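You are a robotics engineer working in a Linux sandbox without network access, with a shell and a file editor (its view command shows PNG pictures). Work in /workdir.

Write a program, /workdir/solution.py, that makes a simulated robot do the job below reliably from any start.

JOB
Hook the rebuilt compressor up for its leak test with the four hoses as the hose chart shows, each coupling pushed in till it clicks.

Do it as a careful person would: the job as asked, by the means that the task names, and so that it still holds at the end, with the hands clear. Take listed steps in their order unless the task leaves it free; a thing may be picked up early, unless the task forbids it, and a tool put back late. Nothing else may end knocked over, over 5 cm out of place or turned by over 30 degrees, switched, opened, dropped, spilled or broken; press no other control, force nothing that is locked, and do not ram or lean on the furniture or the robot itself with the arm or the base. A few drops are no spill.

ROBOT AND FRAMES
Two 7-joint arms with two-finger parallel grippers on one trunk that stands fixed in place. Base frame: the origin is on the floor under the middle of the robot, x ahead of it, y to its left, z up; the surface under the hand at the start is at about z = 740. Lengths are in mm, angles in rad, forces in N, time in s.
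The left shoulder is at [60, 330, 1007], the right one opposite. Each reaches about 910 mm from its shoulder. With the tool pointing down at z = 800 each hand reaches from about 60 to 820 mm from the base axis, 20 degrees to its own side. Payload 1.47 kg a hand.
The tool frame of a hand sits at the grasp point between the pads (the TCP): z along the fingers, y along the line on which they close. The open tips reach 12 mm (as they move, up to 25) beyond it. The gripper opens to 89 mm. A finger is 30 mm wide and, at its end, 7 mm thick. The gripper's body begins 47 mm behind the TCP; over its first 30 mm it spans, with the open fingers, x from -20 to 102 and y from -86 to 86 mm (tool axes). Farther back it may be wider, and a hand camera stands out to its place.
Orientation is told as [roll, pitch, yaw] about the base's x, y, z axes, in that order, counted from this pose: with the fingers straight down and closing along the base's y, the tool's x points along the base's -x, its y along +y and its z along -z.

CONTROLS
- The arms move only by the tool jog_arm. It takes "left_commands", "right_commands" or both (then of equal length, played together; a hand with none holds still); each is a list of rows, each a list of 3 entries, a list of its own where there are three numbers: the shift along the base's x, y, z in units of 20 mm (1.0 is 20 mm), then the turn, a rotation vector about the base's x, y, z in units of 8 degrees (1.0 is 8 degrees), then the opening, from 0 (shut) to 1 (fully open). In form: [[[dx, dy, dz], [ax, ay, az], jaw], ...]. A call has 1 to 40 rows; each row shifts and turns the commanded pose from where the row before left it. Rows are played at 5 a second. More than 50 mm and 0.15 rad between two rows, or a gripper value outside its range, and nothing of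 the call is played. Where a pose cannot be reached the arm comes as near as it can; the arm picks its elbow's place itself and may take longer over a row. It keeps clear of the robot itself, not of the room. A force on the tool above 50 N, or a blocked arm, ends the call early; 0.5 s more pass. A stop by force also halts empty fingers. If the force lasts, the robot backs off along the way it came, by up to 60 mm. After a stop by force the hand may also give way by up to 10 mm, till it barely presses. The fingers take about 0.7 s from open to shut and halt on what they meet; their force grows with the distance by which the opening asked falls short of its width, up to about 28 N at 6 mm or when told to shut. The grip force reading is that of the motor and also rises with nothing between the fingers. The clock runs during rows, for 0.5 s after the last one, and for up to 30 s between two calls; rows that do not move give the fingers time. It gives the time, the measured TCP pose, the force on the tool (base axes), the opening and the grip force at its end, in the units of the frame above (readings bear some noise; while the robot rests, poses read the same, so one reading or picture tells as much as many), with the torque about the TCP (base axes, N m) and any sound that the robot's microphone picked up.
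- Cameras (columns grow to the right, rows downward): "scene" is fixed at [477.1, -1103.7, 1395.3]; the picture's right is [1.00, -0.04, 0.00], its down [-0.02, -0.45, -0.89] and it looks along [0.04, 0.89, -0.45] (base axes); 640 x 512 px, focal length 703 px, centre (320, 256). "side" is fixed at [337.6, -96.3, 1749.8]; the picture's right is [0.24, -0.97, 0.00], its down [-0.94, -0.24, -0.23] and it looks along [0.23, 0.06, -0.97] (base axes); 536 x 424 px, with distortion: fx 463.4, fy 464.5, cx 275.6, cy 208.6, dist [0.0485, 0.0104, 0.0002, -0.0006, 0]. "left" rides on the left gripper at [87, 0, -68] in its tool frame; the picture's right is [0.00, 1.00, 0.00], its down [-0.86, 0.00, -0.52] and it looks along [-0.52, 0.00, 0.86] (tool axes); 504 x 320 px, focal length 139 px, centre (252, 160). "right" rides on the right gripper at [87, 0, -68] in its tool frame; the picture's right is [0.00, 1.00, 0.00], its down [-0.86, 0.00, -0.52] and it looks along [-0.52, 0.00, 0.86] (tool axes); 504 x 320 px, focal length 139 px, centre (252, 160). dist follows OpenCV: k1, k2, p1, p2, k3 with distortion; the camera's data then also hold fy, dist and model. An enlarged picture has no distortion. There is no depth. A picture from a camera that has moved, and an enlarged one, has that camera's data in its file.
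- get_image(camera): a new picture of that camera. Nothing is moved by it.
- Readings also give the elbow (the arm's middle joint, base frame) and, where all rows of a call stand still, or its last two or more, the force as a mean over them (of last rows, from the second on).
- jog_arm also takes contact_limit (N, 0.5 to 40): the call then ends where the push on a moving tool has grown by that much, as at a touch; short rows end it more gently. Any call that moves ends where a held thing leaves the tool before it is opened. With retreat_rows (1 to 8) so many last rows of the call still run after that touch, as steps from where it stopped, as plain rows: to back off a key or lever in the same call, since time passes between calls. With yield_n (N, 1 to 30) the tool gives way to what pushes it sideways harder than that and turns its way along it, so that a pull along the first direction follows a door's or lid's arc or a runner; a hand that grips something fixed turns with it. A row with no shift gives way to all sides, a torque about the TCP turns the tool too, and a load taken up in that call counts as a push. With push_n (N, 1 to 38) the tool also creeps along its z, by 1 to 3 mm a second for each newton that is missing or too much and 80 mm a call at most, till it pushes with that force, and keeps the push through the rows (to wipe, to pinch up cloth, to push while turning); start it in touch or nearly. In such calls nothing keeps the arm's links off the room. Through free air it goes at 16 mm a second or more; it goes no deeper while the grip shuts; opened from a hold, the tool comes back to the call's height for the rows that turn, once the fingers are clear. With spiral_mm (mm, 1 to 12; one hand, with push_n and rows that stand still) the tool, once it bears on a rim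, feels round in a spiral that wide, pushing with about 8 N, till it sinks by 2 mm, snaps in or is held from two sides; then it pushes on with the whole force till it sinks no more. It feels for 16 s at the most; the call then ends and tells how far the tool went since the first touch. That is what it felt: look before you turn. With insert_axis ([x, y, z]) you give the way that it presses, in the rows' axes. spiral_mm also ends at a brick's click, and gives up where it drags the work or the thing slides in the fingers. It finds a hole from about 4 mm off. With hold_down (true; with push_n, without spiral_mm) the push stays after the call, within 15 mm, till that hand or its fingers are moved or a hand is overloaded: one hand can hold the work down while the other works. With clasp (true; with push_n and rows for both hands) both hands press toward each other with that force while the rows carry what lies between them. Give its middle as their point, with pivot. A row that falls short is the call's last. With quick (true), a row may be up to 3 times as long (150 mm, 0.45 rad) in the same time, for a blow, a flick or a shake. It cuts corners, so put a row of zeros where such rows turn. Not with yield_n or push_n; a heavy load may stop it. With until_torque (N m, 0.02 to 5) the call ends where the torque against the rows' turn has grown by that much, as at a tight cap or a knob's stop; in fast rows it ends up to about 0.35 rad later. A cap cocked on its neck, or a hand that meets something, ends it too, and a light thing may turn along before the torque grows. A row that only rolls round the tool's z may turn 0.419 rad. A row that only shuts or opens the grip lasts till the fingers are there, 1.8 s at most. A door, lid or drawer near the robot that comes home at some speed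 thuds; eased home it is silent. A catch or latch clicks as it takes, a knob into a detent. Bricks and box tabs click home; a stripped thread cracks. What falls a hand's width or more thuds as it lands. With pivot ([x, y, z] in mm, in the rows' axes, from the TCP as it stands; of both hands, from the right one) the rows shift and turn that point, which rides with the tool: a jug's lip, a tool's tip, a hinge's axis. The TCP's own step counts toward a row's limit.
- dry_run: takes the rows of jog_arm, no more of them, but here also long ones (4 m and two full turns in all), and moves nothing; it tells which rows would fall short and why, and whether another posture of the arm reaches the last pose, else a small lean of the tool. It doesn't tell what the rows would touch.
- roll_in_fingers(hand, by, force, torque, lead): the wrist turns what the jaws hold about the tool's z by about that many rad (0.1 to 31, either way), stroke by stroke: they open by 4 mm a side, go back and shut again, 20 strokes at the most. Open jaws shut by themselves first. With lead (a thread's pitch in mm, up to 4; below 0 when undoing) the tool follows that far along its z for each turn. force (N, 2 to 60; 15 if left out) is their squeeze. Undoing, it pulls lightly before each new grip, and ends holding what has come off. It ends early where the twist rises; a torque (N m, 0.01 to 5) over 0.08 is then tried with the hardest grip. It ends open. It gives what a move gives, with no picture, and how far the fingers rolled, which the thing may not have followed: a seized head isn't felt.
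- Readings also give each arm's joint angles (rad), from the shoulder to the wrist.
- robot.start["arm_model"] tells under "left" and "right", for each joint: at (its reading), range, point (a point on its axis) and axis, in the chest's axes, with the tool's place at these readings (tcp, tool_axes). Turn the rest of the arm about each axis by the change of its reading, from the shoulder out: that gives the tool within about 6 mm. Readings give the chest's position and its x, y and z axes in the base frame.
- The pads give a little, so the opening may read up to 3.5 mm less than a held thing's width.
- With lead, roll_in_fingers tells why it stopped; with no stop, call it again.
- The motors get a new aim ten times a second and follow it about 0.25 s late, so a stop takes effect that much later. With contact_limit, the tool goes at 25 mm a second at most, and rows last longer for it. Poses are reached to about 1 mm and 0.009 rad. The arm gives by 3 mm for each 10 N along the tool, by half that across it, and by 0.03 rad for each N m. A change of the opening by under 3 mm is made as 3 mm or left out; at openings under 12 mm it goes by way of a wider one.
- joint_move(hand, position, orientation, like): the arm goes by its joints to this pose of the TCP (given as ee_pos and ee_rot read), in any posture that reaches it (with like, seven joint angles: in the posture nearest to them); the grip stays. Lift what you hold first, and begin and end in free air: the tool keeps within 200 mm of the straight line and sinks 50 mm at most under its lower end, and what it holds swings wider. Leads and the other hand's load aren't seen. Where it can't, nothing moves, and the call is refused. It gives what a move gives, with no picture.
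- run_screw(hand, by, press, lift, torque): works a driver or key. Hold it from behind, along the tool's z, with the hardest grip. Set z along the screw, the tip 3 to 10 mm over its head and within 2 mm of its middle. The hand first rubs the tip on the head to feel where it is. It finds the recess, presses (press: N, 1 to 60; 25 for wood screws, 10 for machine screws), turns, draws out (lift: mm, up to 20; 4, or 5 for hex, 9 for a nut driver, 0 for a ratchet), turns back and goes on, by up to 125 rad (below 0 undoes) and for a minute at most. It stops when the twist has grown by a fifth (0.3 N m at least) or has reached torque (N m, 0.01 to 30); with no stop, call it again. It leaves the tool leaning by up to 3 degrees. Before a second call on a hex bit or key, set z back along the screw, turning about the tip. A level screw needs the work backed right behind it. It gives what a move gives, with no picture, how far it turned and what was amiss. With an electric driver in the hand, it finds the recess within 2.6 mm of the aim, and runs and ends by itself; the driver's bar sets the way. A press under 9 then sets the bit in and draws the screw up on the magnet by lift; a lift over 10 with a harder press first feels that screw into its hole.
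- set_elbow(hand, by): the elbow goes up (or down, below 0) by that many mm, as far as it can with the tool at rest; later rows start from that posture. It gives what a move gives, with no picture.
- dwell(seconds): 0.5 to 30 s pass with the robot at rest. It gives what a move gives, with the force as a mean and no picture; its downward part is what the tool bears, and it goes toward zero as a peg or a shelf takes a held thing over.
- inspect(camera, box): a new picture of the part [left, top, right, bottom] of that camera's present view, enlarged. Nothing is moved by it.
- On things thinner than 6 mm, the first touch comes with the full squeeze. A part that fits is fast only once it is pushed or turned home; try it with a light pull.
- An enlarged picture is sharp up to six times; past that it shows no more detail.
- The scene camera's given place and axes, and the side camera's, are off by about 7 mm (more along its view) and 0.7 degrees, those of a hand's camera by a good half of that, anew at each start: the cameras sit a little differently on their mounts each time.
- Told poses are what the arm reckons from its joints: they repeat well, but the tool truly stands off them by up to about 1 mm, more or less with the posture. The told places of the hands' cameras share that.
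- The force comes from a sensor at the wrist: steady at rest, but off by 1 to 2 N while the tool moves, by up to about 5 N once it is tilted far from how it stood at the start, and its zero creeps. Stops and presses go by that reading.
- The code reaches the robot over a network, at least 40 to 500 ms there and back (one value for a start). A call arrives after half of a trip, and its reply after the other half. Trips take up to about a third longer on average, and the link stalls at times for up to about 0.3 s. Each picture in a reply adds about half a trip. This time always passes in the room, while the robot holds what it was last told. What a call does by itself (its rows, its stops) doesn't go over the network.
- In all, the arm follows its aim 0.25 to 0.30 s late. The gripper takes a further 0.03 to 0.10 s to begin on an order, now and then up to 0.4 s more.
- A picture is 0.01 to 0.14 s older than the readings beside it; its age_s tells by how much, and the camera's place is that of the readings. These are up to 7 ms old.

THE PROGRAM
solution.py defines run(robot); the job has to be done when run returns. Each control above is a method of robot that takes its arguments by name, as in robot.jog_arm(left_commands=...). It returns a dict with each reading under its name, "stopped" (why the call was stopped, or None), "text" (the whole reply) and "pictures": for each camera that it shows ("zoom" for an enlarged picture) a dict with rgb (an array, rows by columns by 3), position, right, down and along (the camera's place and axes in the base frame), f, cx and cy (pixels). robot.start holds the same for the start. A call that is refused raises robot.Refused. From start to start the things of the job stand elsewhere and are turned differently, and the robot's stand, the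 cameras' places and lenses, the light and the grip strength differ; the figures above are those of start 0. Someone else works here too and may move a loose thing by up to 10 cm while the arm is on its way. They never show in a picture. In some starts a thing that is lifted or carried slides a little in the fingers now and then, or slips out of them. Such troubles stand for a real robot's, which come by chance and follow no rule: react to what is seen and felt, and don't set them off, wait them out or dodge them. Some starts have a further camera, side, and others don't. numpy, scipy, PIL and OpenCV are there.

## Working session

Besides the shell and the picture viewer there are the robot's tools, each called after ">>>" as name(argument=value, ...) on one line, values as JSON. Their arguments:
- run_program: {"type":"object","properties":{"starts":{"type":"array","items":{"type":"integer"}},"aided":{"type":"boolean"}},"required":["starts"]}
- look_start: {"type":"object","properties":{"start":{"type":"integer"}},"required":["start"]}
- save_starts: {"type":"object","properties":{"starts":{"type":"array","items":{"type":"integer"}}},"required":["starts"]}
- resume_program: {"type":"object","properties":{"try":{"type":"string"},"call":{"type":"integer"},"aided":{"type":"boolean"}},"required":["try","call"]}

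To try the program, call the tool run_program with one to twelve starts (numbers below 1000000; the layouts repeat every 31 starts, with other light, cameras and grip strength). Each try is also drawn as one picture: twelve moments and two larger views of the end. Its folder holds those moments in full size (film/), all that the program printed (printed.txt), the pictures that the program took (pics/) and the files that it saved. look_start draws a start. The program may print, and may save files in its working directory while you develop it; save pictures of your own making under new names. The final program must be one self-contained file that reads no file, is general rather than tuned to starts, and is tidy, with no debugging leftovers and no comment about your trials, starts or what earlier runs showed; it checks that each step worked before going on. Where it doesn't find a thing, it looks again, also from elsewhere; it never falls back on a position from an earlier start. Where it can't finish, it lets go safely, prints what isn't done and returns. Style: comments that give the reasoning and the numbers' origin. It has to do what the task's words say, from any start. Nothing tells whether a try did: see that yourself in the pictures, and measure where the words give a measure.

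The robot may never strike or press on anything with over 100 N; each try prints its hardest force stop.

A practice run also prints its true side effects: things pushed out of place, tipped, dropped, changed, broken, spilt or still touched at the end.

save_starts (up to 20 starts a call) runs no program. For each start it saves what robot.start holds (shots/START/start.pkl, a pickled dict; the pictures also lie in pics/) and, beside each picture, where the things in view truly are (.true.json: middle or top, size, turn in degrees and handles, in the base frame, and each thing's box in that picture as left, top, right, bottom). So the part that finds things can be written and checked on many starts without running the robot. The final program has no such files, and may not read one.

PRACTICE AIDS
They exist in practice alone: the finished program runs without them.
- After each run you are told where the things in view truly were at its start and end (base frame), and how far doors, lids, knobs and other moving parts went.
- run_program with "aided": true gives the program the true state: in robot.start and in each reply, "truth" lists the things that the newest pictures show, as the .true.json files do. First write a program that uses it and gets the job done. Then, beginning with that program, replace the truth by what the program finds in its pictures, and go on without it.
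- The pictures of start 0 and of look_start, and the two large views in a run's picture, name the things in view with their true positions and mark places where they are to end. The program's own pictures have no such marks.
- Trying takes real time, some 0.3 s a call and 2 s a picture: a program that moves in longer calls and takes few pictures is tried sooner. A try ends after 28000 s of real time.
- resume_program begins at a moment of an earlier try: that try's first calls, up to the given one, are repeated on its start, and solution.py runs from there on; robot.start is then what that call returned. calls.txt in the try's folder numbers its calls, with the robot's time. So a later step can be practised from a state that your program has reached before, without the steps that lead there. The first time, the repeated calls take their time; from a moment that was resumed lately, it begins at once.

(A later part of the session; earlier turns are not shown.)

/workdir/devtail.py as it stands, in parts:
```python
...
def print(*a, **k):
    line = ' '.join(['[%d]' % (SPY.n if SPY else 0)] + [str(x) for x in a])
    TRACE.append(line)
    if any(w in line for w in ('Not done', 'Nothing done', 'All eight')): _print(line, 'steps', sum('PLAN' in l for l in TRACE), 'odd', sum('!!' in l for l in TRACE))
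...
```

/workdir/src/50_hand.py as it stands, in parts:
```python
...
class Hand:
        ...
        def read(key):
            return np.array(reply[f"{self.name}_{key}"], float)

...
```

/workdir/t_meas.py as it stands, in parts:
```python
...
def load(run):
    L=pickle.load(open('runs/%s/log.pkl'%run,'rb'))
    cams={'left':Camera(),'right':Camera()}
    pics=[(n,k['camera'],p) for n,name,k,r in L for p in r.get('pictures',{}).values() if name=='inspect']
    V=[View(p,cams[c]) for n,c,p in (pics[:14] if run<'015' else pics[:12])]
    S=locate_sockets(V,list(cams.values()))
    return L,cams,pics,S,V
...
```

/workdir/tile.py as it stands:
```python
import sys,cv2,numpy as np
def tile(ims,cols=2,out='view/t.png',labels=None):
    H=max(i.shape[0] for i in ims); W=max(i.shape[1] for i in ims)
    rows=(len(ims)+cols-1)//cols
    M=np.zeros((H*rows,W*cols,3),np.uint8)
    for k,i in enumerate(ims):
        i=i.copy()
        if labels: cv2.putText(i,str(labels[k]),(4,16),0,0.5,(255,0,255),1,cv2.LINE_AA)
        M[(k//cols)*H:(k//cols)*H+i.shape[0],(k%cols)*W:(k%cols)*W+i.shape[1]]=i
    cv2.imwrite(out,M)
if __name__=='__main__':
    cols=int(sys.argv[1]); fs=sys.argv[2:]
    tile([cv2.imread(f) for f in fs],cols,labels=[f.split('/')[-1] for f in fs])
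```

View /workdir/runs/024_start192/film.png

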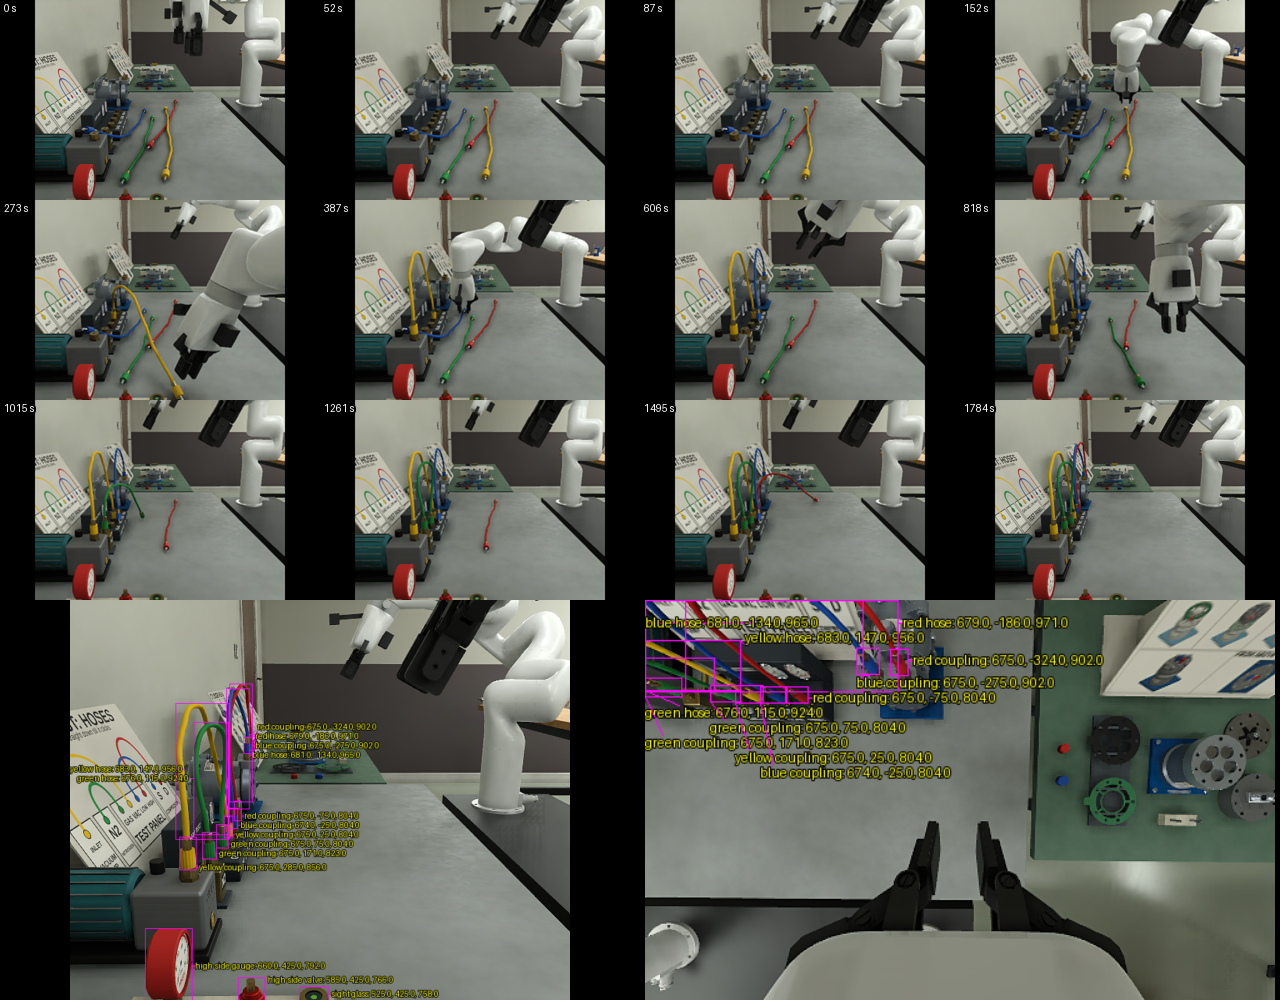

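```bash
cd /workdir && ls runs/024_start192/pics | head -4; python3 - <<'E'
import json,glob,re,numpy as np
f=sorted(glob.glob('runs/024_start192/pics/*.json'))
print(len(f), open(f[0]).read()[:500])
E
```

```text
000_left.json
000_left.png
000_right.json
000_right.png
143 {"position": [341.6, 174.7, 1101.6], "right": [-0.0011, 1.0, 0.0008], "down": [0.8568, 0.0006, 0.5157], "along": [0.5157, 0.0012, -0.8568], "f": 138.8, "cx": 252.0, "cy": 160.0, "age_s": 0.071}
```

```bash
cd /workdir && python3 - <<'E'
import json,glob,re,os,numpy as np
# close-ups (4x) after the fingertip sightings: P = pair of looks before a grip, M = look at a held coupling over a socket
for r in sorted(glob.glob('runs/024_*')):
    seq=[]
    for p in sorted(glob.glob(r+'/pics/*zoom*.json'),key=lambda p:int(os.path.basename(p).split('_')[0])):
        j=json.load(open(p)); seq.append((int(os.path.basename(p).split('_')[0]),j))
    out='';groups=[];cur=[]
    for n,j in seq[2:]:
        if j['f']>480: cur.append((n,j))
        elif cur: groups.append(cur);cur=[]
    if cur: groups.append(cur)
    print(r[9:],len(groups),' '.join('%d:%d'%(g[0][0],len(g)) for g in groups))
E
```

```text
start160 9 99:3 154:3 205:2 239:3 290:3 368:3 417:3 495:3 543:3
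start163 8 96:3 151:3 207:3 260:3 310:3 388:3 466:3 516:3
start164 8 95:3 147:3 199:3 250:3 358:3 427:3 558:3 606:3
start166 8 98:3 154:3 207:3 307:3 355:3 404:3 480:3 527:3
start168 8 94:3 151:3 204:3 258:3 310:3 363:3 412:3 462:3
start169 8 97:3 153:3 206:3 258:3 308:3 360:3 409:3 476:3
start171 8 97:3 152:3 203:3 255:3 306:3 374:3 450:3 527:3
start176 8 94:3 148:3 203:3 253:3 307:3 358:3 462:4 523:3
start179 8 98:3 155:3 239:3 292:3 345:3 393:3 497:3 565:3
start184 8 95:3 153:3 206:3 260:4 324:3 421:3 470:3 518:3
start192 8 97:3 154:3 206:3 382:3 476:3 572:3 666:3 715:3
start244 9 97:2 136:3 190:3 242:3 292:3 367:3 444:3 519:3 569:3
```

```bash
cd /workdir && for a in "160 202 216" "160 236 247" "244 94 110" "244 133 144"; do set -- $a; echo "== $1: $(sed -n "$2,$3p" runs/024_start$1/calls.txt | awk '{printf "%s:%s@%s ",$1,$4,$2}')"; done; python3 - <<'E'
import glob,os,cv2
from tile import tile
P=[];L=[]
for s,lo,hi in ((160,205,228),(244,97,126)):
    fs=[p for p in sorted(glob.glob('runs/024_start%d/pics/*.png'%s),key=lambda p:int(os.path.basename(p).split('_')[0])) if lo<=int(os.path.basename(p).split('_')[0])<=hi][:6]
    for p in fs: P.append(cv2.resize(cv2.imread(p),(420,267))); L.append('%d %s'%(s,os.path.basename(p)[:-4]))
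tile(P,3,labels=L)
E
```

```text
== 160: 202:jog_arm@499.9 203:jog_arm@501.5 204:jog_arm@518.1 205:dwell@519.6 206:inspect@520.0 207:jog_arm@522.1 208:dwell@523.6 209:jog_arm@525.1 210:jog_arm@526.8 211:jog_arm@528.5 212:jog_arm@530.1 213:jog_arm@531.6 214:jog_arm@533.2 215:jog_arm@534.8 216:jog_arm@536.6 
== 160: 236:jog_arm@585.9 237:dwell@587.4 238:inspect@587.8 239:jog_arm@590.2 240:joint_move@591.5 241:joint_move@600.9 242:dry_run@601.4 243:jog_arm@610.6 244:dwell@612.1 245:inspect@612.6 246:jog_arm@618.3 247:dwell@619.8 
== 244: 94:jog_arm@190.5 95:dwell@191.6 96:inspect@191.7 97:jog_arm@193.5 98:joint_move@194.4 99:jog_arm@197.6 100:dwell@198.7 101:inspect@198.7 102:jog_arm@201.4 103:dwell@202.4 104:inspect@202.5 105:jog_arm@204.0 106:joint_move@204.9 107:joint_move@219.4 108:dry_run@219.4 109:jog_arm@227.0 110:dwell@228.0 
== 244: 133:jog_arm@274.4 134:jog_arm@276.1 135:jog_arm@277.8 136:jog_arm@291.6 137:jog_arm@295.7 138:joint_move@297.6 139:jog_arm@300.4 140:dwell@301.5 141:inspect@301.6 142:jog_arm@304.2 143:dwell@305.3 144:inspect@305.4 
```

View /workdir/view/t.png

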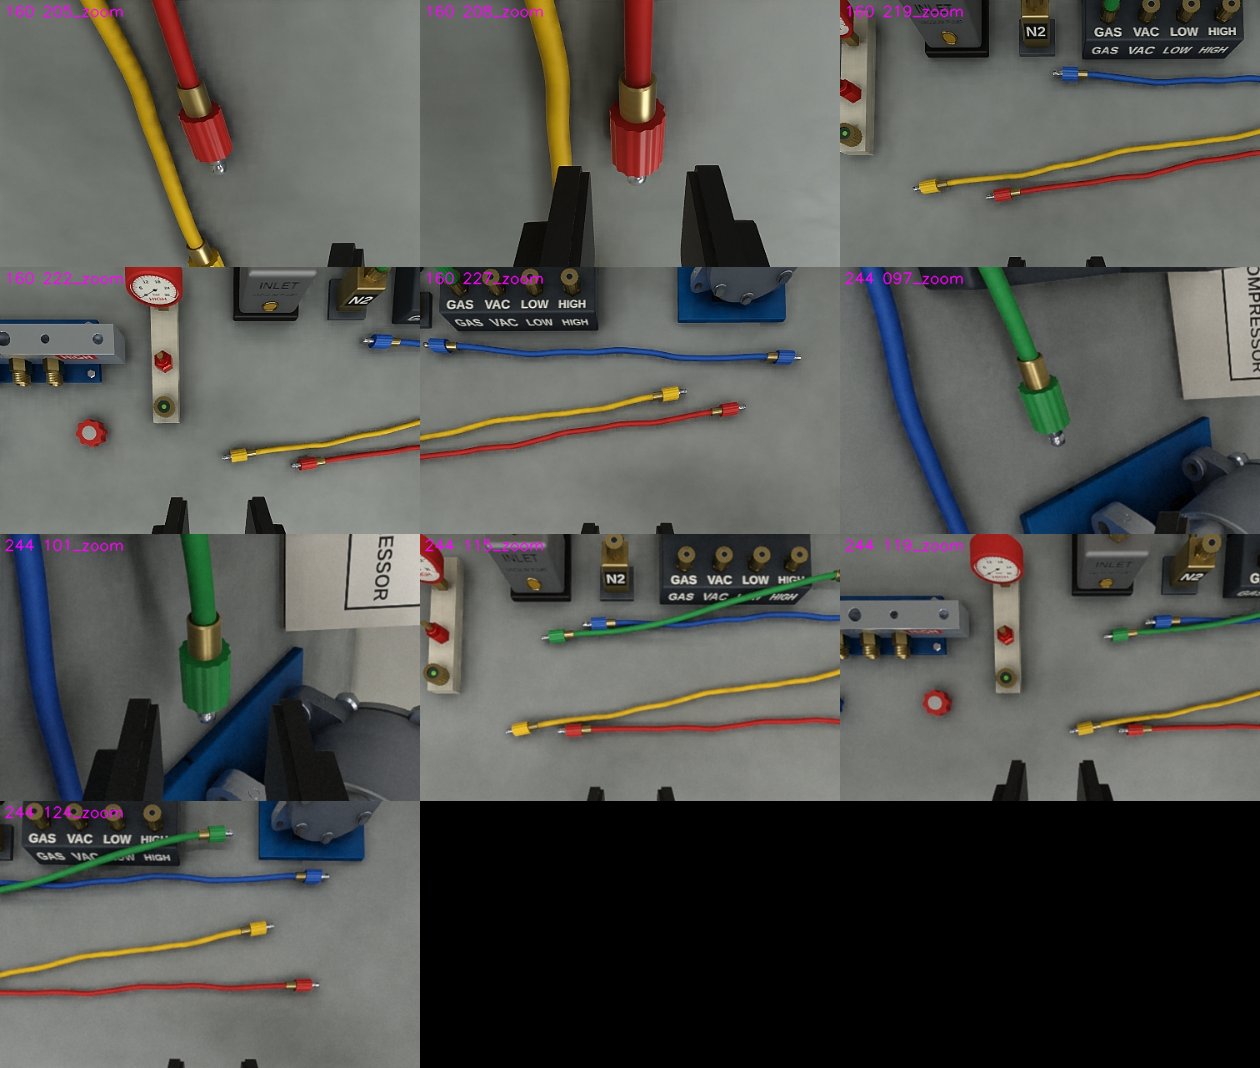

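```bash
cd /workdir && python3 - <<'E'
import glob,os
for s,pic in ((160,208),(244,101)):
    zs=sorted(int(os.path.basename(p).split('_')[0]) for p in glob.glob('runs/024_start%d/pics/*zoom.png'%s))
    C=[l.split() for l in open('runs/024_start%d/calls.txt'%s)]
    ins=[i for i,c in enumerate(C) if c[3]=='inspect']
    k=zs.index(pic); i=ins[k]
    print(s,len(zs),len(ins),' '.join('%s:%s+%.1f'%(C[j][0],C[j][3],float(C[j][1])-float(C[j-1][1])) for j in range(i,i+11)))
    # an ordinary pick of the same try, for comparison
    i=ins[zs.index([z for z in zs if z>=(239 if s==160 else 136)][1])]
    print('   normal',' '.join('%s+%.1f'%(C[j][3],float(C[j][1])-float(C[j-1][1])) for j in range(i,i+7)))
E
```

```text
160 89 89 171:inspect+0.4 172:jog_arm+3.4 173:jog_arm+1.6 174:jog_arm+3.8 175:jog_arm+13.4 176:jog_arm+3.6 177:joint_move+1.5 178:jog_arm+3.0 179:dwell+1.5 180:inspect+0.5 181:jog_arm+3.2
   normal inspect+0.6 jog_arm+4.1 jog_arm+1.6 jog_arm+16.6 dwell+1.5 inspect+0.4 jog_arm+2.1
244 93 93 82:inspect+0.1 83:jog_arm+2.8 84:jog_arm+1.4 85:jog_arm+14.4 86:jog_arm+12.2 87:jog_arm+1.2 88:jog_arm+13.5 89:jog_arm+3.2 90:joint_move+1.2 91:jog_arm+2.0 92:dwell+1.0
   normal inspect+0.0 jog_arm+3.1 jog_arm+1.4 jog_arm+16.7 dwell+1.1 inspect+0.0 jog_arm+1.8
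```

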